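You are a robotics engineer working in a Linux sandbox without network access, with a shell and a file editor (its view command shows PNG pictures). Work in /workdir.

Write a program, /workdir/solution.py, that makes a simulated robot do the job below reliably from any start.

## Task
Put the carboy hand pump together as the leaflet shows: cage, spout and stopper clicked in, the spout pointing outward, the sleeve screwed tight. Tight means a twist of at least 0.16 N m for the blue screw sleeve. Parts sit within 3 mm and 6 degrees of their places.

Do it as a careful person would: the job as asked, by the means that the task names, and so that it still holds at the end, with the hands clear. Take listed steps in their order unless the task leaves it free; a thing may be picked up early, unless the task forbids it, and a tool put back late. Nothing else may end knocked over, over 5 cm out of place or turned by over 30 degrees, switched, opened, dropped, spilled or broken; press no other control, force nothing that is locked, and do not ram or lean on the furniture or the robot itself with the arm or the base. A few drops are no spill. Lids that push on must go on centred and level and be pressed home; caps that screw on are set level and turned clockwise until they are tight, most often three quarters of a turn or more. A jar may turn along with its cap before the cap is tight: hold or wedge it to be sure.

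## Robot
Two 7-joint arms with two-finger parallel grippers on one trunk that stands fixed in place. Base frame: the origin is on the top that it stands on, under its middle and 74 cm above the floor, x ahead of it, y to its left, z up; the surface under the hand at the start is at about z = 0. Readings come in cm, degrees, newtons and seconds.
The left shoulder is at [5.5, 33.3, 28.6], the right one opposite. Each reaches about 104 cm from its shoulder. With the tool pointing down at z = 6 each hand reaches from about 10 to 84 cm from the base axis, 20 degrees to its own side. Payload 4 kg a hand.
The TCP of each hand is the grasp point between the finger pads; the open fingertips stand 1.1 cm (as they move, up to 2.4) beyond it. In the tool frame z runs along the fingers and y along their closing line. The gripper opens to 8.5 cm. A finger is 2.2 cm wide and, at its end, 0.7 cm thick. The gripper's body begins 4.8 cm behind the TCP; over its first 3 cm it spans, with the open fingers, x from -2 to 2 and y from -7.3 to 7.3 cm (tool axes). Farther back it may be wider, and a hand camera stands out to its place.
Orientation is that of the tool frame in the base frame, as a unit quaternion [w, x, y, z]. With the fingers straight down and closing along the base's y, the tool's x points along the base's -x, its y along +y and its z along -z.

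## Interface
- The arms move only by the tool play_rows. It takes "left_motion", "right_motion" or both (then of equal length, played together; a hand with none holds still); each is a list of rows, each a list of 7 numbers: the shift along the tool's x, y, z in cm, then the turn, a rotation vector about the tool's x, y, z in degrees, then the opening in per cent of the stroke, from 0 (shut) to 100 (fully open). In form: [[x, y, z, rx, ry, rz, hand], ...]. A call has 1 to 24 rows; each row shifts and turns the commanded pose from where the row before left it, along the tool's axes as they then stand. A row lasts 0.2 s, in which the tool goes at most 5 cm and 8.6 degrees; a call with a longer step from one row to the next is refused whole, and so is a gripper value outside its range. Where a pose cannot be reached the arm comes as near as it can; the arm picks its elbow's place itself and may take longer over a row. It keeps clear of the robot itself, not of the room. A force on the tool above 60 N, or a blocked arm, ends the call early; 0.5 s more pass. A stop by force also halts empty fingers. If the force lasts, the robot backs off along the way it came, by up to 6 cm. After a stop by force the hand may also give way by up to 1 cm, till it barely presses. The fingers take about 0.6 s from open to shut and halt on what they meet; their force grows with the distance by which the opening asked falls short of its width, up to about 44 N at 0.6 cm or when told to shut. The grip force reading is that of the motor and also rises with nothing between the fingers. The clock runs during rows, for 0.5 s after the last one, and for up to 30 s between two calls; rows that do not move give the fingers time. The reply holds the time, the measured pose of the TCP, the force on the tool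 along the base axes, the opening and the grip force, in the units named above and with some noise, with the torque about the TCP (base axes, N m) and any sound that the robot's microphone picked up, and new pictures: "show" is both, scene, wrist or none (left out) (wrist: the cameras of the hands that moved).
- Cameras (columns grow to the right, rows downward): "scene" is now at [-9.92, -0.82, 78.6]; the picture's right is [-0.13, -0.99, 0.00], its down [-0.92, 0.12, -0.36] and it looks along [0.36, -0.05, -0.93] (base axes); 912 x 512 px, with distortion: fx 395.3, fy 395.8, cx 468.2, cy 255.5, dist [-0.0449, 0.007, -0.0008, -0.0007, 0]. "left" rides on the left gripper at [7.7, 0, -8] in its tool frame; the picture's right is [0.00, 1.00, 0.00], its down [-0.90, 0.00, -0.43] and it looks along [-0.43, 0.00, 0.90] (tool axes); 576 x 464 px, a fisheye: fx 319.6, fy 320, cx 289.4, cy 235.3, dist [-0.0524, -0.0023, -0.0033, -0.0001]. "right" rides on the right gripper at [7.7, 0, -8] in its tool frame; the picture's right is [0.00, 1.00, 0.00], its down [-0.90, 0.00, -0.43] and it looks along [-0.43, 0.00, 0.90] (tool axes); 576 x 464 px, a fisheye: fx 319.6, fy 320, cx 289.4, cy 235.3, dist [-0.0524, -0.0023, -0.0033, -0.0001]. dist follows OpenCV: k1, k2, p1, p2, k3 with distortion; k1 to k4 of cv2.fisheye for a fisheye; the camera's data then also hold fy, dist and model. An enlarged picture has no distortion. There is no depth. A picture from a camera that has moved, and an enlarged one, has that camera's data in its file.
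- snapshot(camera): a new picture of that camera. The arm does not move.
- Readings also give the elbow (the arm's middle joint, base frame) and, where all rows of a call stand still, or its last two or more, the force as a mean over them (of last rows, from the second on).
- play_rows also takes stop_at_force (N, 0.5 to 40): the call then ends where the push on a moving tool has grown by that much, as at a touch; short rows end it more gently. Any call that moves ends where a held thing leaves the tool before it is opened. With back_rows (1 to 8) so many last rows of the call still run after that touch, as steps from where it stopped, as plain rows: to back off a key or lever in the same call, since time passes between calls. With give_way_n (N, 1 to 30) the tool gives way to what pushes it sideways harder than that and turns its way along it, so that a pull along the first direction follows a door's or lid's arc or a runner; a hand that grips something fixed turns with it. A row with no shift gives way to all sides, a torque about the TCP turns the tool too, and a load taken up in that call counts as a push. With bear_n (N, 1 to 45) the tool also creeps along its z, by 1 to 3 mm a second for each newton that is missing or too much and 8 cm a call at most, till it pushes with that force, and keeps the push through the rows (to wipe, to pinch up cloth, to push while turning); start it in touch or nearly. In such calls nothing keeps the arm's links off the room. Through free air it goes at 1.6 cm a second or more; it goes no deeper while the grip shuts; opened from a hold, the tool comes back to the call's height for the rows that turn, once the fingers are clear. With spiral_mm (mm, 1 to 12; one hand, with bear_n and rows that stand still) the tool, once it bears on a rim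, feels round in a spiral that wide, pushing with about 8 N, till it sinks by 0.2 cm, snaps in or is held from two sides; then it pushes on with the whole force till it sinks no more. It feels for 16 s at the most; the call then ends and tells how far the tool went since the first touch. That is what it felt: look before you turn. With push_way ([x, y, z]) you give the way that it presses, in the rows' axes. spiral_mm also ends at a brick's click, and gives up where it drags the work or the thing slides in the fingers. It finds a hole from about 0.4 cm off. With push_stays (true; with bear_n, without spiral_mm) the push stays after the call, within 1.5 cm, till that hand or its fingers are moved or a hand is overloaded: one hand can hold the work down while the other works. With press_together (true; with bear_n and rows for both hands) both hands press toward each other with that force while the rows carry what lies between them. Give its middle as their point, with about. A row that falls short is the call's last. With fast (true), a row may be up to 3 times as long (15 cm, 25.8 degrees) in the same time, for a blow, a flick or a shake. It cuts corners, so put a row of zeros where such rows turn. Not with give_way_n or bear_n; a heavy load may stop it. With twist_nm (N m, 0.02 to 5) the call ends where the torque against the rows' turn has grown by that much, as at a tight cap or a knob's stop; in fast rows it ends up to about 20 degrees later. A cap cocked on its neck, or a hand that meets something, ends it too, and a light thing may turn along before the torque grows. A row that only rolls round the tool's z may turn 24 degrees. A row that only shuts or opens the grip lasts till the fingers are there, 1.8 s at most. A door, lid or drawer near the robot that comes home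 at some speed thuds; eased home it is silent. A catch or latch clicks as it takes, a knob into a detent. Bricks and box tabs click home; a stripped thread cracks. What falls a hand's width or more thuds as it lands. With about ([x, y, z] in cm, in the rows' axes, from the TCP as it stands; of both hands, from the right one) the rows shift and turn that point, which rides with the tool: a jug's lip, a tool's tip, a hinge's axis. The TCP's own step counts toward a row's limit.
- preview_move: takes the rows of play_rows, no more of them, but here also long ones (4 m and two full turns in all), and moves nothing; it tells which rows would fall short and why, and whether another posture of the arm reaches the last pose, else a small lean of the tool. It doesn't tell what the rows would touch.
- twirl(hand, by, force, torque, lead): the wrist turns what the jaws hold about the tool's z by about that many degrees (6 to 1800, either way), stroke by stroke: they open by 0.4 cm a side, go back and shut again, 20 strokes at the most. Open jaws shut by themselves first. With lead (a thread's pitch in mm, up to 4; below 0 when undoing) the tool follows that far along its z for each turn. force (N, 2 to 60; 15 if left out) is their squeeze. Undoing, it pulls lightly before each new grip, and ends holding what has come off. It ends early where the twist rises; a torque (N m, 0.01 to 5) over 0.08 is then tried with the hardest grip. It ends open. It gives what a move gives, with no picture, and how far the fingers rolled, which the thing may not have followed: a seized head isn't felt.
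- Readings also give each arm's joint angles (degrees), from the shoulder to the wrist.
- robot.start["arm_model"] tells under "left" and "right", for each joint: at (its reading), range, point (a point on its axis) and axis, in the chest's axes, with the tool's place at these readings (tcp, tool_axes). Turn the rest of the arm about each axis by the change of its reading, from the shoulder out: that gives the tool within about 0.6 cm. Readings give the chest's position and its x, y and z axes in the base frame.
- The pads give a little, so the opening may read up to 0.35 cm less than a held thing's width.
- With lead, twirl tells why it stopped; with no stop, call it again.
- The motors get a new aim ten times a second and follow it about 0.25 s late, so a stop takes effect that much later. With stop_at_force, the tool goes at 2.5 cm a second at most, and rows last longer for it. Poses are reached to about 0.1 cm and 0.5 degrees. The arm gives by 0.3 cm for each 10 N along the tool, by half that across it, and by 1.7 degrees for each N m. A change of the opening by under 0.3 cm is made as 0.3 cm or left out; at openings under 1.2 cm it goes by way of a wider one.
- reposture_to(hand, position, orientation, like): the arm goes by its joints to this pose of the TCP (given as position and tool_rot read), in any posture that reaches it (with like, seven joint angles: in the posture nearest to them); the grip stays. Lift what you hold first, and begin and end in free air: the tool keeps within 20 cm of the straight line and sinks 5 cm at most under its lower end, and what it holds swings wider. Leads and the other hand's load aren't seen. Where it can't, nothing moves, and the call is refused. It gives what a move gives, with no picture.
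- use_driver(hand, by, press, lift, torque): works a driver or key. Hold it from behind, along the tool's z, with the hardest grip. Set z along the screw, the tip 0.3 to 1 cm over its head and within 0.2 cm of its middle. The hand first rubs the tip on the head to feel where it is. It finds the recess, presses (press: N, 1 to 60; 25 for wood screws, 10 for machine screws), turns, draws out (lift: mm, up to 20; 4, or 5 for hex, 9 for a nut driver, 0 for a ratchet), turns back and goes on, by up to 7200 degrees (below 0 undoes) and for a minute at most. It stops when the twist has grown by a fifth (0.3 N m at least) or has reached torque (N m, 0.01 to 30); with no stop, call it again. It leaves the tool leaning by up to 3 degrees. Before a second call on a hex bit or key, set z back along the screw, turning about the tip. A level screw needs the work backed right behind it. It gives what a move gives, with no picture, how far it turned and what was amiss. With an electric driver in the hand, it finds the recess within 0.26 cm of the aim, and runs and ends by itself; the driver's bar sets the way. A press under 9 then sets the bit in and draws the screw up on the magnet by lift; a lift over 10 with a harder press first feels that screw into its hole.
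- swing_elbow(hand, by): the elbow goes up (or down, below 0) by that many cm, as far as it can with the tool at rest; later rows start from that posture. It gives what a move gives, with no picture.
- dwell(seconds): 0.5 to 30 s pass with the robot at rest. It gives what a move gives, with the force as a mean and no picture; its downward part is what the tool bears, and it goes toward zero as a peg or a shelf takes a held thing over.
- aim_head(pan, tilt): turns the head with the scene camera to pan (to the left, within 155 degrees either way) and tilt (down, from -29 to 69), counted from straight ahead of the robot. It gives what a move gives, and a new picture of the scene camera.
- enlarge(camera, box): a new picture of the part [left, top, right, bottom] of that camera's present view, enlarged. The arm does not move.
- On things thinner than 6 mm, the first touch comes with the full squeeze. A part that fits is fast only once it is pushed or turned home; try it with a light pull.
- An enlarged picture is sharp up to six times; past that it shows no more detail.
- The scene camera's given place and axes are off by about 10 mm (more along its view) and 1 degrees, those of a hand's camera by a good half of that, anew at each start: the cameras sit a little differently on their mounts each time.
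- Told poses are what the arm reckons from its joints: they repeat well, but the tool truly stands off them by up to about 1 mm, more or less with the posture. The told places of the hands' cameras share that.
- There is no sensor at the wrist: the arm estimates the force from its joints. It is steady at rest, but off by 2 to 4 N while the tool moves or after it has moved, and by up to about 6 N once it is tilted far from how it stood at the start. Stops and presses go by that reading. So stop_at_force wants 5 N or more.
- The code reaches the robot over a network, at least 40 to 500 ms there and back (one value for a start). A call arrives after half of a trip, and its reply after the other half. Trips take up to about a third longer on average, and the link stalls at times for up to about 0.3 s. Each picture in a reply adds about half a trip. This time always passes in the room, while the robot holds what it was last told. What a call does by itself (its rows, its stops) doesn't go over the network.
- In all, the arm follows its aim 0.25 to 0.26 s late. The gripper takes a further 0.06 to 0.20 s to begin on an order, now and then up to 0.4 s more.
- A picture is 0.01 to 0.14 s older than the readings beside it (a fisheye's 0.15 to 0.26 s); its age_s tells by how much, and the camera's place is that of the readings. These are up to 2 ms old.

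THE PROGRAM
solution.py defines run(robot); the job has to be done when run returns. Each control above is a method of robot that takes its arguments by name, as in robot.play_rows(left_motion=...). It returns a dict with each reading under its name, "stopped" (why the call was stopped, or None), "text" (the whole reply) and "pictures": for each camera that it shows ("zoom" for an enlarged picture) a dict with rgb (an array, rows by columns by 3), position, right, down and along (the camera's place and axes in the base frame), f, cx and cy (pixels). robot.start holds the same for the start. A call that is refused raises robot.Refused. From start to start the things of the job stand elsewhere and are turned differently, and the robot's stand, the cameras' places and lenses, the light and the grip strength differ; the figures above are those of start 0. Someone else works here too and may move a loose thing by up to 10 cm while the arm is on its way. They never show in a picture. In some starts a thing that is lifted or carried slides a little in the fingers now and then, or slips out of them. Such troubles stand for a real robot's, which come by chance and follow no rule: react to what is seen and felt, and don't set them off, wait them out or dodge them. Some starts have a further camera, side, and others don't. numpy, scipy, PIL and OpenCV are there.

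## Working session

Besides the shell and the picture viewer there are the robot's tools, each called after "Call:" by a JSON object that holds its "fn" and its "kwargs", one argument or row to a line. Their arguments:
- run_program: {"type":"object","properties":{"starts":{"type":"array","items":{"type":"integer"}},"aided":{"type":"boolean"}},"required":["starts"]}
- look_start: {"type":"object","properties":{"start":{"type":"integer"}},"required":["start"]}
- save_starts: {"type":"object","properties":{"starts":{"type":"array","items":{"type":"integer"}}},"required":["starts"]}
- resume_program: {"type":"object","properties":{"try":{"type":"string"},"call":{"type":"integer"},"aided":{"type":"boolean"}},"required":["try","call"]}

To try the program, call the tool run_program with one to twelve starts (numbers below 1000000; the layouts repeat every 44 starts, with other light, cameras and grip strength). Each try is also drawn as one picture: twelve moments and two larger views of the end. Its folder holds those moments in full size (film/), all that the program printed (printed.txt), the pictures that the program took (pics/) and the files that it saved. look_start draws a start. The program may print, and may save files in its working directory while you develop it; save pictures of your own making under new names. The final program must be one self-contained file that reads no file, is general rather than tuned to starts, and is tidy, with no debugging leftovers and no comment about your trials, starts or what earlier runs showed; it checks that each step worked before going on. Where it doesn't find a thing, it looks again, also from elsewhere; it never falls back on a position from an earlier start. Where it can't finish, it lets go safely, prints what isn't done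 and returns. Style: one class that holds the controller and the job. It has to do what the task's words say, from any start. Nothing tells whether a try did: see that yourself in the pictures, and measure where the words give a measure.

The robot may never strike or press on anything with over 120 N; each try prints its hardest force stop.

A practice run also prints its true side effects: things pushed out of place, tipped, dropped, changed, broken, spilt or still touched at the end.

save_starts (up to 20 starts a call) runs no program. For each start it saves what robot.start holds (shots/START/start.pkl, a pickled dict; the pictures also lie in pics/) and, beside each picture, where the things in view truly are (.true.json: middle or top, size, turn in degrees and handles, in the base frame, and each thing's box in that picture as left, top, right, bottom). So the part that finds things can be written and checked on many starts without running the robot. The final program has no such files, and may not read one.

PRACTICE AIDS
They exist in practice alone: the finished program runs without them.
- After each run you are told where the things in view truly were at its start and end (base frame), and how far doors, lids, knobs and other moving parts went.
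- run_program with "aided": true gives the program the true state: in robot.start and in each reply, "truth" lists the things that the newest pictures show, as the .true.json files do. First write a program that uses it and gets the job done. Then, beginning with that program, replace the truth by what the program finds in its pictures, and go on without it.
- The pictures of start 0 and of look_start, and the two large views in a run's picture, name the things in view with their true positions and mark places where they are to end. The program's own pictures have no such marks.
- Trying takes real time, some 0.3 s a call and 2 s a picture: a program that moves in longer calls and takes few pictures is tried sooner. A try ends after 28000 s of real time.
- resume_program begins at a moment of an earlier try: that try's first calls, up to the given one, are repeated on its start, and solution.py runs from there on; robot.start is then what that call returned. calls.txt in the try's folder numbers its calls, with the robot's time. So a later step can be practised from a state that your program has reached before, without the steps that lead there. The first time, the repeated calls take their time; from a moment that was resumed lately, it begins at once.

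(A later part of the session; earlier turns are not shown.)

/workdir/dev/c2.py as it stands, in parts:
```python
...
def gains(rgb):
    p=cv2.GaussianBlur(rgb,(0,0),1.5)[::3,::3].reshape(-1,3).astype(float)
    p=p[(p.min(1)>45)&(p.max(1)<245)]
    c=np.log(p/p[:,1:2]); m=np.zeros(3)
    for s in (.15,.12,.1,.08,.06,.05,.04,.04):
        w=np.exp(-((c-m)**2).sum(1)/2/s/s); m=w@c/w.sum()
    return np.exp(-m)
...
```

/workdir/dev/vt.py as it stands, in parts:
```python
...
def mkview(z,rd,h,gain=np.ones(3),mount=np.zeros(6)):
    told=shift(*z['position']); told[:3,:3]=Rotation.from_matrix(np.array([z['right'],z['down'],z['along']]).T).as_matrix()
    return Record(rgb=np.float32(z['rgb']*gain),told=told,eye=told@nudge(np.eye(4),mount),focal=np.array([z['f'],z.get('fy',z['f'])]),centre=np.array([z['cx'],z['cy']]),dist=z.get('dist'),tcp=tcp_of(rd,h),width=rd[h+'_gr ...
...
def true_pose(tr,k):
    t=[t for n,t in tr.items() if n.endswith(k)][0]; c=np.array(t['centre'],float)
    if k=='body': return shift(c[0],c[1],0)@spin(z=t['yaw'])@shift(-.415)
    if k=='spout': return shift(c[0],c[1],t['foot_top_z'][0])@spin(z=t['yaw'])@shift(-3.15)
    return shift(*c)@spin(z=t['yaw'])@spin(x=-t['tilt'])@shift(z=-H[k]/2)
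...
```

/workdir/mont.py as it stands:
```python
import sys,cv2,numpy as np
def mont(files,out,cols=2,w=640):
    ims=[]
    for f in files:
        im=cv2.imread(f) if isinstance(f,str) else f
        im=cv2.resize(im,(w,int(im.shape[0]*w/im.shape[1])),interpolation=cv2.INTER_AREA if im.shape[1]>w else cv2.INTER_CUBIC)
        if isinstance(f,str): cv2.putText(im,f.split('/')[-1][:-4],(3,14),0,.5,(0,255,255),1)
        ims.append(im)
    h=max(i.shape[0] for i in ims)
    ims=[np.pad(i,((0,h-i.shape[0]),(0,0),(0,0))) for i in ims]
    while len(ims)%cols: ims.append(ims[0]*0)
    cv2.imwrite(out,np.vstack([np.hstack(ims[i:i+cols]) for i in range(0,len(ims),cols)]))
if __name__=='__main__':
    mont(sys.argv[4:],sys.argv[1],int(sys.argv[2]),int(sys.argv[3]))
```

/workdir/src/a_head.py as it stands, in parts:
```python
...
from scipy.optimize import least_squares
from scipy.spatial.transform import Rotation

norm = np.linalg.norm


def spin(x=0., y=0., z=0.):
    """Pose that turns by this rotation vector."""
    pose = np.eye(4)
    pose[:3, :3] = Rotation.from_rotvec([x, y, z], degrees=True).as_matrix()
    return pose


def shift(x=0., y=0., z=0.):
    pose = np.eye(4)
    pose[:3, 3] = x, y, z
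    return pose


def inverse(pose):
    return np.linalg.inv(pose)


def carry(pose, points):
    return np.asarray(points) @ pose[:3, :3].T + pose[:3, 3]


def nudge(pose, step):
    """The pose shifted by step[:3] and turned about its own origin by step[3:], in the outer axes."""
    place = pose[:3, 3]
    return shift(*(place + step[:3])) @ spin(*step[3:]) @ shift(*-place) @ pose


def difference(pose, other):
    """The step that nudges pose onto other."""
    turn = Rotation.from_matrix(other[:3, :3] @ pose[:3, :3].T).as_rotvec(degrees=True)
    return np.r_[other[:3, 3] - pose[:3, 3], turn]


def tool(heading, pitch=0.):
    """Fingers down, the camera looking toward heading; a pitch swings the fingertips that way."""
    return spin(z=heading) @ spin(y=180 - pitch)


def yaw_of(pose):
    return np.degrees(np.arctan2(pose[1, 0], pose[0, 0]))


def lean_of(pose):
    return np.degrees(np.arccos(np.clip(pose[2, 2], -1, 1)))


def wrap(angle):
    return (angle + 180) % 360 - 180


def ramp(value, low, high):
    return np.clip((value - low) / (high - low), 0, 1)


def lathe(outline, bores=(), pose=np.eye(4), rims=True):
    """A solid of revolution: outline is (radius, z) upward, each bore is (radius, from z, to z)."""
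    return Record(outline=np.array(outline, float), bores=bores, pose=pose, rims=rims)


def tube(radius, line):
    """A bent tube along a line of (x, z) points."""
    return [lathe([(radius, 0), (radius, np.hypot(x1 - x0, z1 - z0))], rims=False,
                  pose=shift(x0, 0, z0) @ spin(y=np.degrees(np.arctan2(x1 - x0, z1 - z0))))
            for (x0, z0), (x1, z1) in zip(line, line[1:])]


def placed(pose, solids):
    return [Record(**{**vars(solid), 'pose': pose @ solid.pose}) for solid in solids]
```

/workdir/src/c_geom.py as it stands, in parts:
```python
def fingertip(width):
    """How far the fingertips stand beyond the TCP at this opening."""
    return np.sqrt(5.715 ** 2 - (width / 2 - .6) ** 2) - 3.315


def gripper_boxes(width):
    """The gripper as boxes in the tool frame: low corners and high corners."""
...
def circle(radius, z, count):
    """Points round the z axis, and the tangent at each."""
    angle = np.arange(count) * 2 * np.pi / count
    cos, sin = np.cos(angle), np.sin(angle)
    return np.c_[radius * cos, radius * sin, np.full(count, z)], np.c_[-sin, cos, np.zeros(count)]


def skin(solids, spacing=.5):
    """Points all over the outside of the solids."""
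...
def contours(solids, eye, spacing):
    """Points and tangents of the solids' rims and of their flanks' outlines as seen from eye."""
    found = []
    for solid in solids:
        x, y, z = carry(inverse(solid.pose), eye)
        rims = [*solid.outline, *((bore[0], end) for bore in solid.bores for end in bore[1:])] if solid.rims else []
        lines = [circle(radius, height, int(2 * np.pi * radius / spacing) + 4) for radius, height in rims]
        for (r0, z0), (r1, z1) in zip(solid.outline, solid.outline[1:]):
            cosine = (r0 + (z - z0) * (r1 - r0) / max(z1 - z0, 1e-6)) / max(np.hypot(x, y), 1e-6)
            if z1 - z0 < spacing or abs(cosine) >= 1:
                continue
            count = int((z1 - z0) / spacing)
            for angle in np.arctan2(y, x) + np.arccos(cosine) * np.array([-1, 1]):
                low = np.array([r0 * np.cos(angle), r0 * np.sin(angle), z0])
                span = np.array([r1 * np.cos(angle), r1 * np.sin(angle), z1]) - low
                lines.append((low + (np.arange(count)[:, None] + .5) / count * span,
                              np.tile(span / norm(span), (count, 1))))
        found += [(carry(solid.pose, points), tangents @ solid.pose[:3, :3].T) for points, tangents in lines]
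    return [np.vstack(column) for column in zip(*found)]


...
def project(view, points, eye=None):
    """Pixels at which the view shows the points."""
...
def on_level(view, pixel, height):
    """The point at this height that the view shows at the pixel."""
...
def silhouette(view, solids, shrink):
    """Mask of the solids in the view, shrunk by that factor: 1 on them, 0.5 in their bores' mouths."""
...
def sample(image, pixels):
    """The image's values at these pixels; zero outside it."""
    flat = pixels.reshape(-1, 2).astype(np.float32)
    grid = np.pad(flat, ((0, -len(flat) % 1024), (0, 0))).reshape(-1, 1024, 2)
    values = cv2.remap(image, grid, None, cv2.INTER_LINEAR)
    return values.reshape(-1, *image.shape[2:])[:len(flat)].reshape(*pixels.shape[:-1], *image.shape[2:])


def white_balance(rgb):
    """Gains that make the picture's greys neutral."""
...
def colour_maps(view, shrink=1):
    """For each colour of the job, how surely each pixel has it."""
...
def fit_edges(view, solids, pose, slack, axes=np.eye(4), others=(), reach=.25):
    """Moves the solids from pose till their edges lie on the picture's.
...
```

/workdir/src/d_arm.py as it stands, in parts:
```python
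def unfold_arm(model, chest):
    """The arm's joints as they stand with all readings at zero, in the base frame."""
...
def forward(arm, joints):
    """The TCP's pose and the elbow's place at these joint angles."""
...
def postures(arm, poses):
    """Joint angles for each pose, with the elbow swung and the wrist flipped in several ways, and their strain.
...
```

```bash
cd /workdir; python3 - <<'E'
import re
s=open('src/a_head.py').read()
s=s.replace('''def lathe(outline, bores=(), pose=np.eye(4), rims=True):
    """A solid of revolution: outline is (radius, z) upward, each bore is (radius, from z, to z)."""
    return Record(outline=np.array(outline, float), bores=bores, pose=pose, rims=rims)
''','''def lathe(outline, bores=(), rims=None, pose=np.eye(4)):
    """A solid of revolution: outline is (radius, z) upward, bores are (radius, from z, to z), rims show as edges."""
    return Record(outline=np.array(outline, float), bores=bores, rims=outline if rims is None else rims, pose=pose)
''').replace("rims=False,","rims=(),")
s=s.replace('''def inverse(pose):
    return np.linalg.inv(pose)


''','').replace("norm = np.linalg.norm\n","norm, inverse = np.linalg.norm, np.linalg.inv\n")
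open('src/a_head.py','w').write(s)
s=open('src/c_geom.py').read()
s=s.replace('''        rims = [*solid.outline, *((bore[0], end) for bore in solid.bores for end in bore[1:])] if solid.rims else []
        lines = [circle(radius, height, int(2 * np.pi * radius / spacing) + 4) for radius, height in rims]
''','''        lines = [circle(radius, height, int(2 * np.pi * radius / spacing) + 4) for radius, height in solid.rims]
''')
s+='''def box_corners(low, high):
    return np.where(np.array(list(product((0, 1), repeat=3)))[:, None], high, low).transpose(1, 0, 2)


def finger_mask(view, shrink=1):
    """Where the view shows the hand's own fingers."""
    mask = np.zeros((view.rgb.shape[0] // shrink, view.rgb.shape[1] // shrink), np.uint8)
    low, high = gripper_boxes(view.width)
    for corners in box_corners(low[:8] - .15, high[:8] + .15):
        pixels = np.clip(project(view, carry(view.tcp, corners)) / shrink, -3e3, 3e3)
        cv2.fillConvexPoly(mask, cv2.convexHull(np.int32(pixels)), 1)
    return mask > 0


def match_colour(view, evidence, solids, pose, reach):
    """Slides the solids over their level, by reach at most, till they cover the evidence best.

    Gives the pose, the evidence covered in square cm, and its share of the silhouette.
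    """
    shrink = view.rgb.shape[0] // evidence.shape[0]
    mask = silhouette(view, placed(pose, solids), shrink)
    middle = carry(pose, solids[0].outline[:, 1].mean() * np.array([0, 0, 1]))
    cell = shrink * norm(middle - view.eye[:3, 3]) / view.focal[0]
    size = 2 * int(.3 / cell + 1) + 1
    halo = (cv2.dilate(mask, cv2.getStructuringElement(cv2.MORPH_ELLIPSE, (size, size))) > 0) & (mask == 0)
    inside = np.float32(mask == 1)
    if inside.sum() < 10:
        return pose, -np.inf, 0.
    pad = int(min(reach / cell + 1, mask.shape[0] * .7))
    scores = (cv2.matchTemplate(np.pad(evidence, pad), inside, cv2.TM_CCORR)
              - cv2.matchTemplate(np.pad(np.maximum(evidence, 0), pad), np.float32(halo), cv2.TM_CCORR))
    best = np.array(np.unravel_index(scores.argmax(), scores.shape))
    moved = on_level(view, project(view, middle) + (best[::-1] - pad) * shrink, middle[2]) - middle
    return shift(*moved) @ pose, scores.max() * cell ** 2, scores.max() / inside.sum()


def resting_poses(name):
    """The ways in which a part may stand or lie on a level at z = 0, its middle over the origin."""
    points = skin(SHAPES[name], .3)
    poses = []
    for rest in PARTS[name].rests:
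        turned = carry(rest, points)
        base = shift(*-(turned.min(0) + turned.max(0))[:2] / 2, -turned[:, 2].min()) @ rest
        same_all_round = name not in ('body', 'spout') and abs(rest[2, 2]) > .99
        poses += [spin(z=yaw) @ base for yaw in range(0, 1 if same_all_round else 360, 15)]
    return poses


TABLE = np.stack([*np.meshgrid(np.arange(0, 100, .5), np.arange(-70, 70, .5), indexing='ij'), np.zeros((200, 280))], -1)


def from_above(views, images, height):
    """The images, one for each view, laid onto the level at this height and averaged."""
    total, weight = 0, 1e-3
    for view, image in zip(views, images):
        pixels = project(view, TABLE + [0, 0, height])
        total, weight = total + sample(image * view.valid, pixels), weight + sample(view.valid, pixels)
    return np.float32(total / weight)


def match_outline(layers, yaws):
    """The pose on the table at which each layer's points cover its map best, and the mean evidence there."""
    best = -np.inf, None
    for yaw in yaws:
        scores = 0
        for evidence, points in layers:
            kernel = np.zeros((121, 121), np.float32)
            np.add.at(kernel, tuple(np.int32(np.round(2 * carry(spin(z=yaw), points)[:, :2]) + 60).T), 1)
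            scores = scores + cv2.filter2D(evidence, -1, kernel / len(points) / len(layers), borderType=0)
        if scores.max() > best[0]:
            best = scores.max(), shift(*TABLE.reshape(-1, 3)[scores.argmax()]) @ spin(z=yaw)
    return best[::-1]


def grid(xs, ys, zs=0):
    return np.stack(np.meshgrid(xs, ys, zs), -1).reshape(-1, 3)


def frame_points(half_x, half_y, z=0, spacing=.5):
    """Points round a rectangle with cut corners."""
    return np.r_[grid([-half_x, half_x], np.arange(-half_y + .8, half_y - .7, spacing), z),
                 grid(np.arange(-half_x + .8, half_x - .7, spacing), [-half_y, half_y], z)]


def spheres(points, radius):
    return np.c_[points, np.full(len(points), radius)]


'''
open('src/c_geom.py','w').write(s)
E
cat > src/b_parts.py <<'E'
SPOUT_SOCKET, VENT_SOCKET = 5.44, -4.87
SHAPES = {
    'body': [lathe([(3.42, 0), (3.42, 2.75), (2.68, 3.3), (2.68, 5.25), (3.02, 5.65), (3.02, 6.0), (2.62, 6.0),
                    (2.62, 7.3)], [(2.33, 6.0, 7.3)],
                   [(3.42, 0), (3.42, 2.75), (3.02, 5.65), (3.02, 6.0), (2.61, 7.3), (2.33, 7.22)]),
             lathe([(1.07, 6.0), (1.07, 6.8)], [(.4, 6.0, 6.8)], [(1.07, 6.8), (.4, 6.7)]),
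             lathe([(1.05, 3.45), (1.05, 6.2)], [(.62, 4.4, 6.2)], [(1.05, 3.45), (1.04, 6.2), (.62, 6.1)],
                   shift(SPOUT_SOCKET)),
             lathe([(.8, 3.75), (.8, 5.6)], [(.4, 4.7, 5.6)], [(.8, 3.75), (.79, 5.6), (.4, 5.5)], shift(VENT_SOCKET)),
             *tube(.5, [(2.6, 4.7), (4.5, 4.7)]), *tube(.48, [(-2.6, 4.1), (-4.2, 4.1)])],
    'valve': [lathe([(.37, 0), (.37, .7), (.94, .7), (.94, 1.0), (.6, 1.0), (.6, 1.9), (.5, 2.0)])],
    'cage': [lathe([(1.5, 0), (1.5, 2.6)], [(1.08, 0, 2.3)], [(1.5, 0), (1.5, 2.5), (1.4, 2.6), (1.08, 0)])],
    'bellows': [lathe([(2.25, 0), (2.25, 4.6)], [(1.6, 0, 4.6)], [(2.25, .1), (2.25, 4.5), (1.6, .1), (1.6, 4.5)])],
    'top': [lathe([(1.49, 0), (1.49, .8), (2.45, .8), (2.45, 1.1), (2.03, 1.1), (2.03, 3.4), (1.75, 3.7)])],
    'sleeve': [lathe([(3.0, 0), (3.0, 5.0), (2.8, 5.3)], [(2.7, 0, 4.9), (2.15, 4.9, 5.3)],
                     [(3.0, 0), (3.0, 5.0), (2.8, 5.3), (2.7, 0), (2.15, 5.3)])],
    'spout': [lathe([(.61, 0), (.61, 1.8), (.9, 1.8), (.9, 2.4), (.6, 2.4)]),
              *tube(.6, [(0, 2.4), (0, 6.0), (.2, 6.75), (.75, 7.3), (1.5, 7.5), (5.4, 7.1), (6.6, 4.7)])],
    'stopper': [lathe([(.37, 0), (.37, .8), (.8, .8), (.8, 2.0)])],
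}


def part(colour, tilts, width=0., heights=(), seat=(0, 0), entry=0., clicks=False):
    """How a part looks and rests, where it is gripped, its seat (x, z) on the body and how far it goes in."""
    return Record(colour=colour, rests=[spin(*tilt) if np.ndim(tilt) else spin(y=tilt) for tilt in tilts],
                  width=width, heights=heights, seat=shift(seat[0], 0, seat[1]), entry=entry, clicks=clicks)


PARTS = {
    'body': part('blue', [0]),
    'valve': part('red', [0, 180, 51, 109], 1.2, (1.15, 1.4), (0, 6.1), .7),
    'cage': part('white', [0, 180, 90], 3.0, (1.55, 1.8), (0, 6.0), 2.1, True),
    'bellows': part('pale', [0, 90], 4.5, (2.3, 2.9), (0, 6.0), 2.6),
    'top': part('white', [0, 180, 100, 40], 4.06, (1.7, 2.2), (0, 9.8), .8),
    'sleeve': part('blue', [0, 180, 90], 6.0, (2.6, 3.2), (0, 6.97), 6.6),
    'spout': part('white', [0, (90, 0), (-90, 0)], 1.2, (2.7, 3.4, 4.2), (SPOUT_SOCKET, 4.4), 1.8, True),
    'stopper': part('red', [0, 180, 90], 1.6, (1.05, 1.3), (VENT_SOCKET, 4.8), .8, True),
}
ORDER = list(PARTS)[1:]
OTHER = {'left': 'right', 'right': 'left'}
STROKE = 8.5
TRAY_FLOOR = .4
TRAY = 12, 9
LEAFLET_SLOPE = .51
SLEEVE_HOME = 6.0


E
cat > dev/v2.py <<'E'
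from vt import *
import time,json
def truth_of(st):
    T={}
    for f in glob.glob(f'/workdir/shots/{st}/pics/*.true.json'):
        for t in json.load(open(f))['things']: T[t['name']]=t
    return T
def calibrate(fits,body,mount):
    def miss(x):
        out=[x[:6]/.8,[x[9]/.05],x[10:]/.05]
        for fit,off in zip(fits,x[10:].reshape(-1,3)):
            pose=nudge(body,np.r_[x[6],x[7],x[9],0,0,x[8]]+np.r_[off,0,0,0])
            px=project(fit.view,carry(pose,fit.points),fit.view.told@nudge(np.eye(4),x[:6]))
            out.append(((px-fit.pixels)*fit.across).sum(1)*fit.hit/3)
        return np.concatenate(out)
    r=least_squares(miss,np.r_[mount,np.zeros(4+3*len(fits))],loss='soft_l1'); x=r.x
    return x[:6],nudge(body,np.r_[x[6],x[7],0,0,0,x[8]]),x[9:],np.sqrt(np.mean(r.fun**2))*3,np.sqrt(np.diag(inverse(r.jac.T@r.jac)))[:6]
out={}
for st in (0,1,2,5,7,8,10,13):
    L=pickle.load(open(f'/workdir/runs/015_start{st}/log.pkl','rb'))
    for hand in('left','right'):
        g=[white_balance(z['rgb']) for tag,h,z,rd,tr in L if tag=='survey' and h==hand][0]
        fits=[]
        for tag,h,z,rd,tr in L:
            if tag=='cal' and h==hand:
                v=mkview(z,rd,h,g); T=true_pose(tr,'body'); ev=2*colour_maps(v,4)['blue']-1
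                P,a,fill=match_colour(v,ev,SHAPES['body'],T,3)
                f=fit_edges(v,SHAPES['body'],P,[1,1,1,2,2,5],reach=.4)
                if f.quality>.5: fits.append(f)
                else: print('bad',fill,f.quality)
        if len(fits)<2: continue
        m,B,off,rms,sd=calibrate(fits,T,np.zeros(6)); out[st,hand]=(m,g)
        print(st,hand,len(fits),'q',np.round([f.quality for f in fits],2),'mount',m,'err',difference(T,B)[[0,1,5]],'z',off[0].round(2),'off',abs(off[1:]).max().round(2),'rms',rms.round(2))
print(sd); pickle.dump(out,open('mounts.pkl','wb'))
E
cd dev; time python3 v2.py
```

```text
0 left 4 q [0.77 0.79 0.8  0.79] mount [ 0.554 -0.736  0.729  0.503  0.506  0.172] err [ 0.01 -0.02  0.38] z 0.01 off 0.02 rms 0.44
0 right 4 q [0.78 0.77 0.79 0.86] mount [-0.679  0.06   0.861  0.185  0.048 -0.66 ] err [0.04  0.028 0.506] z 0.0 off 0.05 rms 0.52
1 left 4 q [0.72 0.78 0.8  0.86] mount [ 0.655 -0.079 -0.293  0.571  0.448  0.31 ] err [-0.032 -0.02  -0.437] z -0.02 off 0.05 rms 0.47
1 right 4 q [0.77 0.78 0.8  0.84] mount [ 0.472 -0.067  0.385 -0.045  0.259 -0.128] err [-0.008  0.008  0.086] z 0.0 off 0.07 rms 0.5
2 left 4 q [0.76 0.8  0.77 0.89] mount [-0.281 -0.048 -0.556 -0.12   0.683  0.184] err [-0.055  0.057  0.829] z 0.0 off 0.04 rms 0.47
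2 right 4 q [0.76 0.79 0.74 0.82] mount [-0.281  0.285 -0.293 -0.619  0.125  0.817] err [-0.085  0.044 -0.179] z 0.0 off 0.02 rms 0.48
5 left 4 q [0.71 0.79 0.79 0.85] mount [-0.531 -0.152 -0.427 -0.355  0.028 -0.162] err [ 0.026 -0.023 -0.126] z 0.01 off 0.05 rms 0.47
5 right 4 q [0.73 0.77 0.78 0.79] mount [-0.308  0.219  0.059  0.183 -0.246 -0.327] err [0.09  0.019 0.172] z -0.0 off 0.02 rms 0.44
7 left 4 q [0.74 0.74 0.77 0.79] mount [ 0.487  0.018 -0.196 -0.588  0.398  0.689] err [ 0.028 -0.025 -0.407] z 0.01 off 0.09 rms 0.48
7 right 4 q [0.76 0.74 0.78 0.87] mount [-0.578 -0.145 -0.1    0.135  0.513 -0.827] err [ 0.003 -0.023  1.624] z 0.01 off 0.12 rms 0.52
8 left 4 q [0.74 0.78 0.78 0.88] mount [ 0.269 -0.095 -0.543  0.084 -0.278  0.124] err [-0.022  0.023  0.142] z -0.0 off 0.08 rms 0.48
8 right 4 q [0.74 0.75 0.73 0.74] mount [-0.092 -0.556  0.648 -1.014 -0.149 -0.056] err [0.019 0.001 0.361] z 0.0 off 0.03 rms 0.44
10 left 4 q [0.74 0.79 0.74 0.8 ] mount [-0.355  0.301 -0.595 -0.156  0.843 -0.235] err [0.08  0.073 1.581] z -0.02 off 0.11 rms 0.54
10 right 4 q [0.76 0.8  0.74 0.86] mount [ 0.032  0.112 -0.684  0.17  -1.15   0.303] err [-0.016  0.103  0.237] z -0.01 off 0.06 rms 0.49
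13 left 4 q [0.77 0.79 0.75 0.8 ] mount [ 0.063  0.6   -0.079  0.407  0.642 -0.455] err [-0.041 -0.021  0.299] z -0.01 off 0.03 rms 0.48
13 right 4 q [0.71 0.75 0.74 0.82] mount [-0.408 -0.696 -1.03   0.638 -0.04   1.027] err [-0.06   0.017 -1.51 ] z 0.01 off 0.04 rms 0.51
[0.11  0.057 0.057 0.118 0.298 0.685]
real	0m10.887s
user	0m12.281s
sys	0m0.336s
```

```bash
cd /workdir; cat >> src/d_arm.py <<'E'
def limb(start, end, radius):
    return spheres(np.linspace(start, end, int(norm(end - start) / 3) + 2), radius)


def arm_spheres(arm, tcp, elbow):
    """The arm from the upper arm to the gripper's back, as spheres."""
    wrist, flange = carry(tcp, [(0, 0, -arm.lengths[2]), (0, 0, -20)])
    return np.r_[limb(arm.shoulder + .4 * (elbow - arm.shoulder), elbow, 5.5), limb(elbow, wrist, 5),
                 limb(wrist, flange, 4.7)]


def gripper_spheres(tcp, width):
    """The gripper's outside, as small spheres."""
    points = []
    for low, high in zip(*gripper_boxes(width)):
        block = grid(*(np.linspace(a, b, int((b - a) / 1.6) + 2) for a, b in zip(low, high)))
        points.append(block[((block == low) | (block == high)).any(1)])
    return spheres(carry(tcp, np.vstack(points)), .7)


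def sphere_gap(some, others):
    """The narrowest gap between two sets of spheres."""
    return (cdist(some[:, :3], others[:, :3]) - some[:, 3:] - others[:, 3]).min(initial=np.inf)


def gripper_gap(tcp, width, obstacles, floor):
    """How much room the gripper has; its parts farther from the fingertips ask for more."""
    low, high = gripper_boxes(width)
    wanted = np.array([0, .05, .15, .3] * 2 + [.7] * 3)
    local = carry(inverse(tcp), obstacles[:, :3])
    near = (abs(local - [2, 0, -8]) - obstacles[:, 3:] < [12, 11, 14]).all(1)
    beyond = np.maximum(low - local[near, None], local[near, None] - high)
    gaps = norm(np.maximum(beyond, 0), axis=2) + np.minimum(beyond.max(2), 0) - obstacles[near, 3:] - wanted
    heights = carry(tcp, box_corners(low, high))[..., 2].min(1) - floor - wanted
    return min(gaps.min(initial=3.), heights.min())


def raised(pose, height):
    return shift(z=height) @ pose


def twins(name, pose):
    """The poses in which the part looks and fits as in this one."""
    return [pose @ spin(z=angle) for angle in range(0, 1 if name == 'spout' else 360, 15)]


def grips(name):
    """Tool poses in the part's frame from which it can be fitted, each with its drawback."""
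    spec, found = PARTS[name], []
    surface = spheres(skin(SHAPES[name], .25), 0)
    for pitch, height, offset in product((0, 15, -15, 30, -30, 45, -45, 60, -60), spec.heights, (.5, .1, -.3)):
        if pitch == 0 and offset != .1:
            continue
        across = offset * np.sign(pitch)
        for side in (0, 180, 90, 270) if name == 'spout' else (0,):
            grip = shift(z=height) @ tool(side, pitch) @ shift(-across, 0, -fingertip(spec.width))
            if gripper_gap(grip, spec.width + .2, surface, -np.inf) > -.03:
                drawback = abs(pitch) / 30 + (height - spec.heights[0]) / 2 + (pitch != 0) * (.5 - offset)
                found.append((drawback + (side % 180 > 0), grip))
    return sorted(found, key=lambda entry: entry[0])


E
sed -i 's/^from scipy.spatial.transform import Rotation/from scipy.spatial.distance import cdist\nfrom scipy.spatial.transform import Rotation/' src/a_head.py
cat > src/e_class.py <<'E'
class Setback(Exception):
    """A step did not work out as it should."""


class PumpFitter:
    """The controller of both arms, and the job."""

    def __init__(self, robot):
        self.robot, self.state = robot, robot.start
        self.arms = {hand: unfold_arm(self.state['arm_model'][hand], self.state['chest position']) for hand in OTHER}
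        self.opening = {hand: STROKE for hand in OTHER}
        self.mount = {hand: np.zeros(6) for hand in OTHER}
        self.held = {hand: None for hand in OTHER}
        self.rest = {hand: self.best_posture(hand, shift(28, self.side(hand) * 33, 36) @ tool(self.side(hand) * 130))
                     for hand in OTHER}
        self.lens, self.gains = {}, {}
        self.poses, self.fitted = {}, {}
        self.leaflet, self.trays, self.stand, self.bare = None, [], None, None
        self.snaps, self.tight = 0, False

    # Readings and single calls

    def call(self, control, **arguments):
        try:
            reply = getattr(self.robot, control)(**arguments)
        except self.robot.Refused as refusal:
            raise Setback(f'{control} was refused: {refusal}') from refusal
        if 'left_position' in reply:
            self.state = reply
        self.snaps += sum('snap' in line for line in reply['text'].split('\n') if line.startswith('heard'))
        return reply

    @staticmethod
    def side(hand):
        return 1 if hand == 'left' else -1

    def tcp(self, hand):
        w, x, y, z = self.state[f'{hand}_tool_rot']
        pose = shift(*self.state[f'{hand}_position'])
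        pose[:3, :3] = Rotation.from_quat([x, y, z, w]).as_matrix()
        return pose

    def joints(self, hand):
        return np.array(self.state[f'{hand}_joint angles'])

    def width(self, hand):
        return self.state[f'{hand}_gripper_width']

    def force(self, hand):
        return np.array(self.state[f'{hand}_ft_force'])

    def play(self, hand, steps, **options):
        """Plays rows with the present opening; tells why they were stopped, if they were."""
        rows = [[*map(float, step), 100 * self.opening[hand] / STROKE] for step in steps]
        for first in range(0, len(rows), 24):
            stopped = self.call('play_rows', **{f'{hand}_motion': rows[first:first + 24]}, **options)['stopped']
            if stopped:
                return stopped
        return None

    def set_jaws(self, hand, opening):
        self.opening[hand] = float(min(opening, STROKE))
        self.play(hand, np.zeros((2, 6)))

    def glide(self, hand, target, step=2., **options):
        """Takes the tool straight to the target."""
        way = inverse(self.tcp(hand)) @ target
        turn = Rotation.from_matrix(way[:3, :3]).as_rotvec(degrees=True)
        count = int(max(norm(way[:3, 3]) / step, norm(turn) / 6)) + 1
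        return self.play(hand, [np.r_[way[:3, 3] @ spin(*turn * row / count)[:3, :3], turn] / count
                                for row in range(count)], **options)

    def ease(self, hand, target, step=.5):
        """Glides to a target that should be reached without touching anything."""
        if self.glide(hand, target, step, stop_at_force=9) or norm(difference(self.tcp(hand), target)[:3]) > .5:
            raise Setback(f'the {hand} hand did not get through')

    def rise(self, hand, height):
        self.glide(hand, raised(self.tcp(hand), height))

    def bear_down(self, hand, force, steps=np.zeros((5, 6)), **options):
        return self.play(hand, steps, bear_n=force, push_way=(-self.tcp(hand)[2, :3]).tolist(), **options)

    # What stands in the way

    def floor(self, pose):
        """Height of the surface under a pose."""
        return TRAY_FLOOR * any((abs(carry(inverse(tray), pose[:3, 3])[:2]) < TRAY).all() for tray in self.trays)

    def pump(self):
        """The body and the parts fitted so far, in the body's frame."""
        return SHAPES['body'] + [solid for name, seat in self.fitted.items() for solid in placed(seat, SHAPES[name])]

    def solids(self, name):
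        return self.pump() if name == 'body' else SHAPES[name]

    def obstacles(self, without=(), **moved):
        """Everything but the arms, as spheres."""
        found = [limb(np.zeros(3), np.array([0, 0, 80]), 5)]
        found += [limb(arm.shoulder * [1, 1, 0], arm.shoulder, 5.5) for arm in self.arms.values()]
        found += [spheres(carry(pose, skin(self.solids(name))), .03)
                  for name, pose in {**self.poses, **moved}.items() if name not in without]
        found += [spheres(carry(tray, frame_points(TRAY[0] - .2, TRAY[1] - .2, 1.0)), .35) for tray in self.trays]
        if self.leaflet is not None:
            board = grid(0, np.arange(-20, 21, 2), np.arange(0, 27, 1.6))
            found.append(spheres(carry(self.leaflet, board + board[:, 2:] * [LEAFLET_SLOPE, 0, 0] + [.5, 0, 0]), 1.8))
        if self.stand is not None:
            found.append(spheres(carry(self.stand, SPOUT_STAND), .1))
        return np.vstack(found)

    def arm_at(self, hand, joints, width=STROKE):
        """A whole arm in this posture, as spheres."""
        tcp, elbow = forward(self.arms[hand], joints)
        return np.r_[arm_spheres(self.arms[hand], tcp, elbow) + [0, 0, 0, 1], gripper_spheres(tcp, width)]

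    def room(self, hand, tcp, elbow, width, obstacles):
        """The narrowest gap between this arm and the obstacles."""
        floor = 28 if self.leaflet is None and not self.poses else self.floor(tcp)
        links = sphere_gap(arm_spheres(self.arms[hand], tcp, elbow), obstacles[obstacles[:, 2] > 12])
        return min(gripper_gap(tcp, width, obstacles, floor), links - .5)

    # Moving through free air

    def best_posture(self, hand, pose):
        joints, strain = postures(self.arms[hand], [pose])
        return joints[0, strain[0].argmin()]

    def posture_near(self, hand, pose, like):
        """The posture for this pose that is nearest to the given one; None if it is out of reach."""
        joints, strain = postures(self.arms[hand], [pose])
        change = np.where(np.isfinite(strain[0]), norm(joints[0] - like, axis=1), np.inf)
        return joints[0, change.argmin()] if np.isfinite(change.min()) else None

    def stance(self, hand, poses, widths, obstacles, hover, way=None, least=.1):
        """The best of these tool poses that the hand can go into from hover above; None if none will do.

        With way, it goes in along the tool's z instead.
        """
        def back(pose, distance):
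            return pose @ shift(z=-distance) if way else raised(pose, distance)

        arm, best = self.arms[hand], None
        indices = [index for index, pose in enumerate(poses) if pose[2, 2] < -.42]
        if not indices:
            return None
        joints, strain = postures(arm, [poses[index] for index in indices])
        above, strain_above = postures(arm, [back(poses[index], hover) for index in indices])
        costs = strain + strain_above / 2 + ramp(abs(above - joints).max(2), 20, 45) * 3
        costs[abs(above - joints).max(2) > 45] = np.inf
        for row in np.argsort(costs.min(1)):
            column, pose = costs[row].argmin(), poses[indices[row]]
            if costs[row, column] >= (best.cost if best else np.inf):
                break
            elbow, gap = forward(arm, joints[row, column])[1], np.inf
            for distance, width in [(0, width) for width in widths] + [(hover * k / 4, max(widths)) for k in (1, 2, 4)]:
                gap = min(gap, self.room(hand, back(pose, distance), elbow, width, obstacles))
                if gap < least:
                    break
            cost = costs[row, column] + 1.5 * ramp(gap, least + .5, least)
            if gap >= least and (best is None or cost < best.cost):
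                best = Record(cost=cost, index=indices[row], pose=pose, joints=joints[row, column],
                              hover=back(pose, hover), above=above[row, column])
        return best

    def route(self, hand, goal):
        """Postures by way of which the arm gets to the goal posture in free air; None if there are none."""
        arm, start, other = self.arms[hand], self.joints(hand), OTHER[hand]
        obstacles = np.r_[self.obstacles(), self.arm_at(other, self.joints(other), self.width(other))]
        load = self.held[hand] and carry(self.held[hand].pose, skin(SHAPES[self.held[hand].name], 1))

        def gap(joints):
            tcp, elbow = forward(arm, joints)
            least = self.room(hand, tcp, elbow, self.width(hand), obstacles)
            if load is None:
                return least
            carried = spheres(carry(tcp, load), .2)
            near = norm(obstacles[:, :3] - carried[0, :3], axis=1) < 18
            return min(least, sphere_gap(carried, obstacles[near]), carried[:, 2].min() - TRAY_FLOOR)

        def free(first, second):
            count = int(np.abs(second - first) @ [1, 1, .8, .8, .5, .5, .2] / 2.5) + 2
            shares = np.random.default_rng(0).permutation(np.arange(1, count)) / count
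            return all(gap(first + share * (second - first)) > wanted for share in shares)

        wanted = min(1.3, gap(start) - .2, gap(goal) - .2)
        ends = [forward(arm, joints)[0] for joints in (start, goal)]
        options = [[]]
        for height in (4, 8, 14, 22, 30):
            level = min(end[2, 3] for end in ends) + height
            options.append([self.posture_near(hand, raised(end, level - end[2, 3]), like)
                            for end, like in zip(ends, (start, goal)) if level > end[2, 3] + 1])
        options += [[*vias[:1], self.rest[hand], *vias[1:]] for vias in options[1:4]]
        scatter = np.random.default_rng(1).normal(size=(150, 7)) * [15, 15, 10, 20, 25, 25, 50]
        options += [[np.clip((start + goal) / 2 + offset, *(arm.limits + [8, -8]).T)] for offset in scatter]
        for vias in options:
            path = [start, *(via for via in vias if via is not None), goal]
            if all(free(*leg) for leg in zip(path, path[1:])):
                return path
        return None

    def travel(self, hand, goal, pose=None):
        """Takes the arm to the goal posture in short hops; pose is the exact place of the tool there."""
        arm, path = self.arms[hand], self.route(hand, goal)
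        if path is None:
            raise Setback(f'no free way for the {hand} arm')
        hops = []
        for first, second in zip(path, path[1:]):
            distance = norm(difference(forward(arm, first)[0], forward(arm, second)[0])[:3])
            count = int(max(distance / 16, (abs(second - first) / [30, 30, 40, 30, 50, 40, 70]).max())) + 1
            hops += list(np.linspace(first, second, count + 1)[1:])
        for joints in hops:
            target = pose if joints is hops[-1] and pose is not None else forward(arm, joints)[0]
            x, y, z, w = Rotation.from_matrix(target[:3, :3]).as_quat().tolist()
            reply = self.call('reposture_to', hand=hand, position=target[:3, 3].tolist(), orientation=[w, x, y, z],
                              like=joints.tolist())
            if reply['stopped']:
                raise Setback(f'the {hand} arm was stopped: {reply["stopped"]}')

    def park(self, hand):
        if abs(self.joints(hand) - self.rest[hand]).max() > 12:
            self.travel(hand, self.rest[hand])

    def parked(self, hand):
        return self.arm_at(hand, self.rest[hand])

    # Seeing

    def view(self, hand, picture):
        told = shift(*picture['position'])
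        told[:3, :3] = Rotation.from_matrix(np.transpose([picture[k] for k in ('right', 'down', 'along')])).as_matrix()
        if hand not in self.gains:
            self.gains[hand] = white_balance(picture['rgb'])
        return Record(rgb=np.float32(picture['rgb'] * self.gains[hand]), hand=hand, tcp=self.tcp(hand),
                      width=self.width(hand), told=told, eye=told @ nudge(np.eye(4), self.mount[hand]),
                      focal=np.array([picture['f'], picture.get('fy', picture['f'])]),
                      centre=np.array([picture['cx'], picture['cy']]), dist=picture.get('dist'))

    def snapshot(self, hand):
        view = self.lens[hand] = self.view(hand, self.call('snapshot', camera=hand)['pictures'][hand])
        lit = cv2.erode(np.uint8(cv2.blur(view.rgb.max(2), (5, 5)) > 14), np.ones((7, 7), np.uint8))
        view.valid = np.float32(lit * ~finger_mask(view))
        view.maps = colour_maps(view)
        return view

    def zoom(self, hand, points, margin):
        """An enlarged view of these points, with a margin round them."""
        lens = self.lens[hand]
        eye = self.tcp(hand) @ inverse(lens.tcp) @ lens.told @ nudge(np.eye(4), self.mount[hand])
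        size = np.array(lens.rgb.shape[1::-1])
        pixels = np.clip(project(lens, points, eye), 0, size)
        half = np.ptp(pixels, axis=0).max() / 2 + margin * lens.focal[0] / norm(points.mean(0) - eye[:3, 3])
        half = int(np.clip(half, 48, size.min() / 2 - 30))
        middle = np.int32(np.clip((pixels.min(0) + pixels.max(0)) / 2, half, size - half))
        reply = self.call('enlarge', camera=hand, box=[*(middle - half).tolist(), *(middle + half).tolist()])
        return self.view(hand, reply['pictures']['zoom'])

    def loads(self):
        """The solids of whatever the hands hold."""
        return [solid for hand, load in self.held.items() if load
                for solid in placed(self.tcp(hand) @ load.pose, SHAPES[load.name])]

    def recognise(self, view, name, guesses, reach, slack=None):
        """The best fit of the part near one of the guessed poses; None if the view does not show it."""
        solids, maps, others = self.solids(name), colour_maps(view, 4), self.loads()
        names = [name, *self.fitted] if name == 'body' else [name]
        evidence = 2 * np.max([maps[PARTS[each].colour] for each in names], 0) - 1
        evidence[finger_mask(view, 4) & (evidence < 0) | (silhouette(view, others, 4) > 0)] = 0
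        matches = [match_colour(view, evidence, solids, guess, reach) for guess in guesses]
        fits = []
        for pose, _, _ in sorted(matches, key=lambda match: -match[1])[:4]:
            pose, area, share = match_colour(view, evidence, solids, pose, 1)
            if share < (.2 if others else .35):
                continue
            turns = name in ('body', 'spout') or abs(pose[2, 2]) < .99
            lift = .05 if name == 'body' else .15
            fit = fit_edges(view, solids, pose, slack or [1, 1, lift, .2, .2, 10 if turns else .1], others=others)
            fit.share = share
            if fit.quality > .42:
                fits.append(fit)
        return max(fits, key=lambda fit: fit.score * (1 + fit.share), default=None)

    def guesses(self, name, place):
        """All the ways in which the part may rest with its middle at this place."""
        spot = shift(place[0], place[1])
        return [raised(spot @ rest, self.floor(spot)) for rest in resting_poses(name)]

    def look_at(self, hand, name, margin=1.5):
        """Looks at a part where it was last seen and notes its pose; tells whether it is there."""
        pose = self.poses[name]
        points = carry(pose, skin(self.solids(name), 1))
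        view = self.zoom(hand, points, margin)
        fit = self.recognise(view, name, [pose], margin + 2)
        if fit is None or fit.quality < .6:
            again = self.recognise(view, name, self.guesses(name, points.mean(0)), margin + 4)
            fit = max(filter(None, (fit, again)), key=lambda each: each.score, default=None)
        if fit:
            self.poses[name] = fit.pose
        return fit is not None

    def find_furniture(self, views):
        """Finds the leaflet and the trays, and where the table is bare."""
        def evidence(images, height):
            return from_above(views, [2 * image - 1 for image in images], height)

        wood = [view.maps['wood'] for view in views]
        paper = [view.maps['neutral'] * ramp(view.maps['light'] / np.median(view.maps['light'][tone > .5]), 1.05, 1.3)
                 if (tone > .5).any() else tone for view, tone in zip(views, wood)]
        across, sides = np.arange(-20, 20.5), [-23, -22, 22, 23]
        pose, score = match_outline([(evidence(wood, 0), grid([-1, -2], across)),
                                     (evidence(paper, 1), grid(LEAFLET_SLOPE, across)),
                                     (evidence(paper, 4), grid(4 * LEAFLET_SLOPE, across)),
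                                     (evidence(wood, 4), grid(4 * LEAFLET_SLOPE + np.arange(-1, 2), sides))],
                                    range(0, 360, 3))
        self.leaflet = pose if score > .55 else self.leaflet
        if self.leaflet is not None:
            board = grid(0, np.linspace(-21.5, 21.5, 12), np.linspace(.3, 27, 8))
            board = carry(self.leaflet, board + board[:, 2:] * [LEAFLET_SLOPE, 0, 0])
            for view in views:
                cv2.fillConvexPoly(view.valid, cv2.convexHull(np.int32(project(view, board))), 0)
        inner, outer, self.trays = -evidence(wood, .8), evidence(wood, .8), []
        self.bare = evidence(wood, 0) > .5
        for _ in range(2):
            pose, score = match_outline([(inner, frame_points(TRAY[0] - .5, TRAY[1] - .5)),
                                         (outer, frame_points(TRAY[0] + .5, TRAY[1] + .5))], range(0, 180, 2))
            if score > .45:
                self.trays.append(pose)
                inner[(abs(carry(inverse(pose), TABLE)[..., :2]) < TRAY).all(2)] = -1

    def blobs(self, view, colour):
        """Places on the table at which the view shows a patch of this colour, and the patches' sizes."""
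        count, _, boxes, middles = cv2.connectedComponentsWithStats(
            cv2.morphologyEx(np.uint8(view.maps[colour] * view.valid > .5), cv2.MORPH_CLOSE, np.ones((3, 3))))
        found = []
        for (left, top, wide, high, area), middle in zip(boxes[1:count], middles[1:]):
            place = on_level(view, middle, 1.5 if colour == 'red' else 3.5)
            scale = norm(place - view.eye[:3, 3]) / view.focal[0]
            around = view.maps['wood'][max(top - 15, 0):top + high + 15, max(left - 15, 0):left + wide + 15]
            on_table = around.mean() > .2 or self.floor(shift(*place))
            if on_table and .7 < area * scale ** 2 < 130 and 5 < place[0] < 90 and abs(place[1]) < 62:
                found.append((place, max(wide, high) * scale))
        return found

    def search(self, views, names):
        """Looks for these parts among the coloured patches of the views, and notes those that it finds."""
        found = []
        for colour in {PARTS[name].colour for name in names}:
            patches = [(view, *blob) for view in views for blob in self.blobs(view, colour)]
            known = [carry(pose, skin(self.solids(name), 1)) for name, pose in self.poses.items()]
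            for view, place, size in sorted(patches, key=lambda patch: norm(patch[1] - patch[0].eye[:3, 3])):
                if size < 13 and any(norm(points.mean(0) - place) < 2.2 for points in known):
                    continue
                close = self.zoom(view.hand, place[None], size / 2 + 3)
                for name in names:
                    fit = colour == PARTS[name].colour and self.recognise(close, name, self.guesses(name, place), 7)
                    if fit:
                        found.append((fit, name, carry(fit.pose, skin(self.solids(name), 1))))
                        known += [found[-1][2]] * bool(fit.quality > .6)
        for fit, name, points in sorted(found, key=lambda entry: -entry[0].quality * (1 + entry[0].share)):
            taken = any(cdist(points, carry(pose, skin(self.solids(each), 1))).min(1).mean() < 1
                        for each, pose in self.poses.items())
            if name not in self.poses and not taken:
                self.poses[name] = fit.pose

    def go_and_look(self, hand, x, y, height=36):
        """Takes a hand to an overview with its camera aimed about at (x, y) and gives its picture."""
        poses = [shift(x, y, height) @ tool(heading) @ shift(6) for heading in range(0, 360, 15)]
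        joints, strain = postures(self.arms[hand], poses)
        strain += np.array([abs(wrap(heading)) / 45 for heading in range(0, 360, 15)])[:, None]
        row, column = np.unravel_index(strain.argmin(), strain.shape)
        if not np.isfinite(strain[row, column]):
            raise Setback(f'the {hand} hand cannot look there')
        self.travel(hand, joints[row, column], poses[row])
        return self.snapshot(hand)

    def survey(self, names):
        """Finds the furniture and these parts, from more places if need be."""
        for name in names:
            self.poses.pop(name, None)
        views = []
        for hand in sorted(OTHER, key=lambda hand: self.side(hand) * self.tcp(hand)[1, 3]):
            views.append(self.go_and_look(hand, 34, self.side(hand) * 19))
        self.find_furniture(views)
        self.search(views, names)
        for hand, x, y in (('right', 60, -8), ('left', 60, 12), ('right', 36, -40), ('left', 36, 40),
                           ('right', 28, -2), ('left', 28, 2), ('right', 60, -35), ('left', 60, 35)):
            missing = [name for name in names if name not in self.poses]
            if not missing and self.leaflet is not None:
                return
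            try:
                self.park(OTHER[hand])
                views.append(self.go_and_look(hand, x, y))
            except Setback:
                continue
            self.find_furniture(views)
            self.search(views[-1:], missing)

    def calibrate(self, hand):
        """Works out how the hand's camera truly sits, from several views of the body."""
        self.park(OTHER[hand])
        fits, headings, start = [], [], self.poses['body']
        obstacles = np.r_[self.obstacles(), self.parked(OTHER[hand])]
        for distance, pitch, aside in ((20, 0, 7), (12, 0, -5), (11, 0, 0), (12, -30, 0), (12, 25, 0)):
            options = [heading for heading in range(0, 360, 15)
                       if len(headings) != 2 or abs(wrap(heading - headings[1])) > 110]
            middle = shift(*self.poses['body'][:2, 3], 4)
            stance = self.stance(hand, [middle @ tool(heading, pitch) @ shift(0, aside, -distance)
                                        for heading in options], [STROKE], obstacles, 1, least=1.5)
            if stance is None:
                continue
            headings.append(options[stance.index])
            self.travel(hand, stance.joints, stance.pose)
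            view = self.zoom(hand, carry(self.poses['body'], skin(self.pump(), 1)), 1.5)
            fit = self.recognise(view, 'body', [self.poses['body']], 4, slack=[1, 1, 1, 2, 2, 5])
            if fit is None or norm(difference(start, fit.pose)[:3]) > 3:
                raise Setback('the body is not where it was')
            fits.append(fit_edges(view, self.pump(), fit.pose, [1, 1, 1, 2, 2, 5], reach=.15))

        def misses(unknown):
            mount, (x, y, yaw), wobble = unknown[:6], unknown[6:9], unknown[9:].reshape(-1, 3)
            found = [mount / .8, wobble[0] / .05, wobble[1:].ravel() / .05]
            for fit, offset in zip(fits, wobble[1:] + wobble[0]):
                points = carry(nudge(start, np.r_[offset + [x, y, 0], 0, 0, yaw]), fit.points)
                pixels = project(fit.view, points, fit.view.told @ nudge(np.eye(4), mount))
                found.append(((pixels - fit.pixels) * fit.across).sum(1) * fit.hit / 3)
            return np.concatenate(found)

        result = least_squares(misses, np.zeros(12 + 3 * len(fits)), loss='soft_l1')
        if len(fits) < 3 or np.sqrt(np.mean(result.fun ** 2)) > .3 or abs(result.x[9:]).max() > .3:
            raise Setback('the views of the body do not agree')
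        self.mount[hand] = result.x[:6]
        self.poses['body'] = nudge(start, np.r_[result.x[6:8], 0, 0, 0, result.x[8]])

E
cat > dev/dbg.py <<'E'

# ---- development wrapper ----
import pickle,traceback,time as _time
np.set_printoptions(precision=2,suppress=True,linewidth=220)
_H={'valve':2,'cage':2.6,'bellows':4.6,'top':3.7,'sleeve':5.3,'stopper':2}
class Debug(PumpFitter):
    def __init__(s,robot):
        s.truth={}; s.n=0; s.log=[]; s.lines=open('log.txt','w'); s.note(robot.start); super().__init__(robot)
    def say(s,*a):
        print(f'[{s.n}]',*a,file=s.lines,flush=True)
    def note(s,r):
        for t in r.get('truth',[]): s.truth[t['name'].split()[-1] if 'tray' not in t['name'] else t['name']]=t
    def true(s,k):
        t=s.truth.get(k)
        if t is None: return None
        c=np.array(t['centre'],float)
        if k=='body': return shift(c[0],c[1],0)@spin(z=t['yaw'])@shift(-.415)
        if k=='spout': return shift(c[0],c[1],t['foot_top_z'][0])@spin(z=t['yaw'])@shift(-3.15)
        return shift(*c)@spin(z=t['yaw'])@spin(x=-t['tilt'])@shift(z=-_H[k]/2)
    def err(s,k,pose):
        T=s.true(k)
        if T is None: return ''
        if k in _H: return f"err {carry(pose,[0,0,_H[k]/2])-s.truth[k]['centre']} tilt {lean_of(pose):.0f}/{s.truth[k]['tilt']}"
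        return f'err {difference(T,pose)[[0,1,2,5]]}'
    def call(s,control,**a):
        s.n+=1
        try: r=super().call(control,**a)
        except Setback as e: s.say('REFUSED',e); raise
        s.note(r)
        extra=[l[:150] for l in r['text'].split('\n') if l.startswith(('heard','stopped'))]
        if extra: s.say(control,{k:v for k,v in a.items() if 'motion' not in k and k!='push_way'},extra)
        return r
    def view(s,hand,picture):
        v=super().view(hand,picture); v.n=s.n; return v
    def keep(s,kind,name,view,pose,fit):
        s.log.append(dict(kind=kind,name=name,n=view.n,pose=pose,view={k:v for k,v in vars(view).items() if k not in('rgb','valid','maps')},gain=s.gains[view.hand],truth=s.true(name),fitted=dict(s.fitted),held={h:l and (l.name,s.tcp(h)@l.pose) for h,l in s.held.items()},q=fit and fit.quality))
    def recognise(s,view,name,guesses,reach,slack=None):
        f=super().recognise(view,name,guesses,reach,slack)
        if f: s.say('see',view.hand[0],name,len(guesses),f.pose[:3,3],f'yaw {yaw_of(f.pose):.0f} lean {lean_of(f.pose):.0f} q {f.quality:.2f} share {f.share:.2f} sc {f.score:.1f}',s.err(name,f.pose))
        elif len(guesses)==1: s.say('unseen',name)
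        s.keep('see',name,view,f.pose if f else guesses[0],f)
        return f
    def find_furniture(s,views):
        super().find_furniture(views)
        s.say('leaflet',None if s.leaflet is None else (s.leaflet[:2,3],round(yaw_of(s.leaflet))),'trays',[(t[:2,3],round(yaw_of(t))) for t in s.trays],[(t['centre'][:2],t['yaw']) for k,t in s.truth.items() if 'tray' in k or k=='leaflet'])
    def calibrate(s,hand):
        super().calibrate(hand); s.say('mount',hand,s.mount[hand],s.err('body',s.poses['body']))
    def route(s,hand,goal):
        t=_time.process_time(); p=super().route(hand,goal)
        s.say('route',hand,forward(s.arms[hand],goal)[0][:3,3],np.round(goal).astype(int),p and len(p),f'{_time.process_time()-t:.1f}s')
        return p
E
cat > dev/run1.py <<'E'
def run(robot):
    d=Debug(robot)
    try:
        for h in OTHER: d.rise(h,max(0,35-d.tcp(h)[2,3]))
        d.survey(['body'])
        for h in OTHER: d.calibrate(h)
        d.survey(list(PARTS))
        print({k:d.err(k,p) for k,p in d.poses.items()},'missing',[k for k in PARTS if k not in d.poses])
    except Exception: traceback.print_exc(); d.say(traceback.format_exc()); print(traceback.format_exc())
    pickle.dump(d.log,open('log.pkl','wb'))
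E
cat >> src/b_parts.py <<'E'
E
cat src/*.py dev/dbg.py dev/run1.py > solution.py; python3 -c "import solution"
```

```text
(no output)
```

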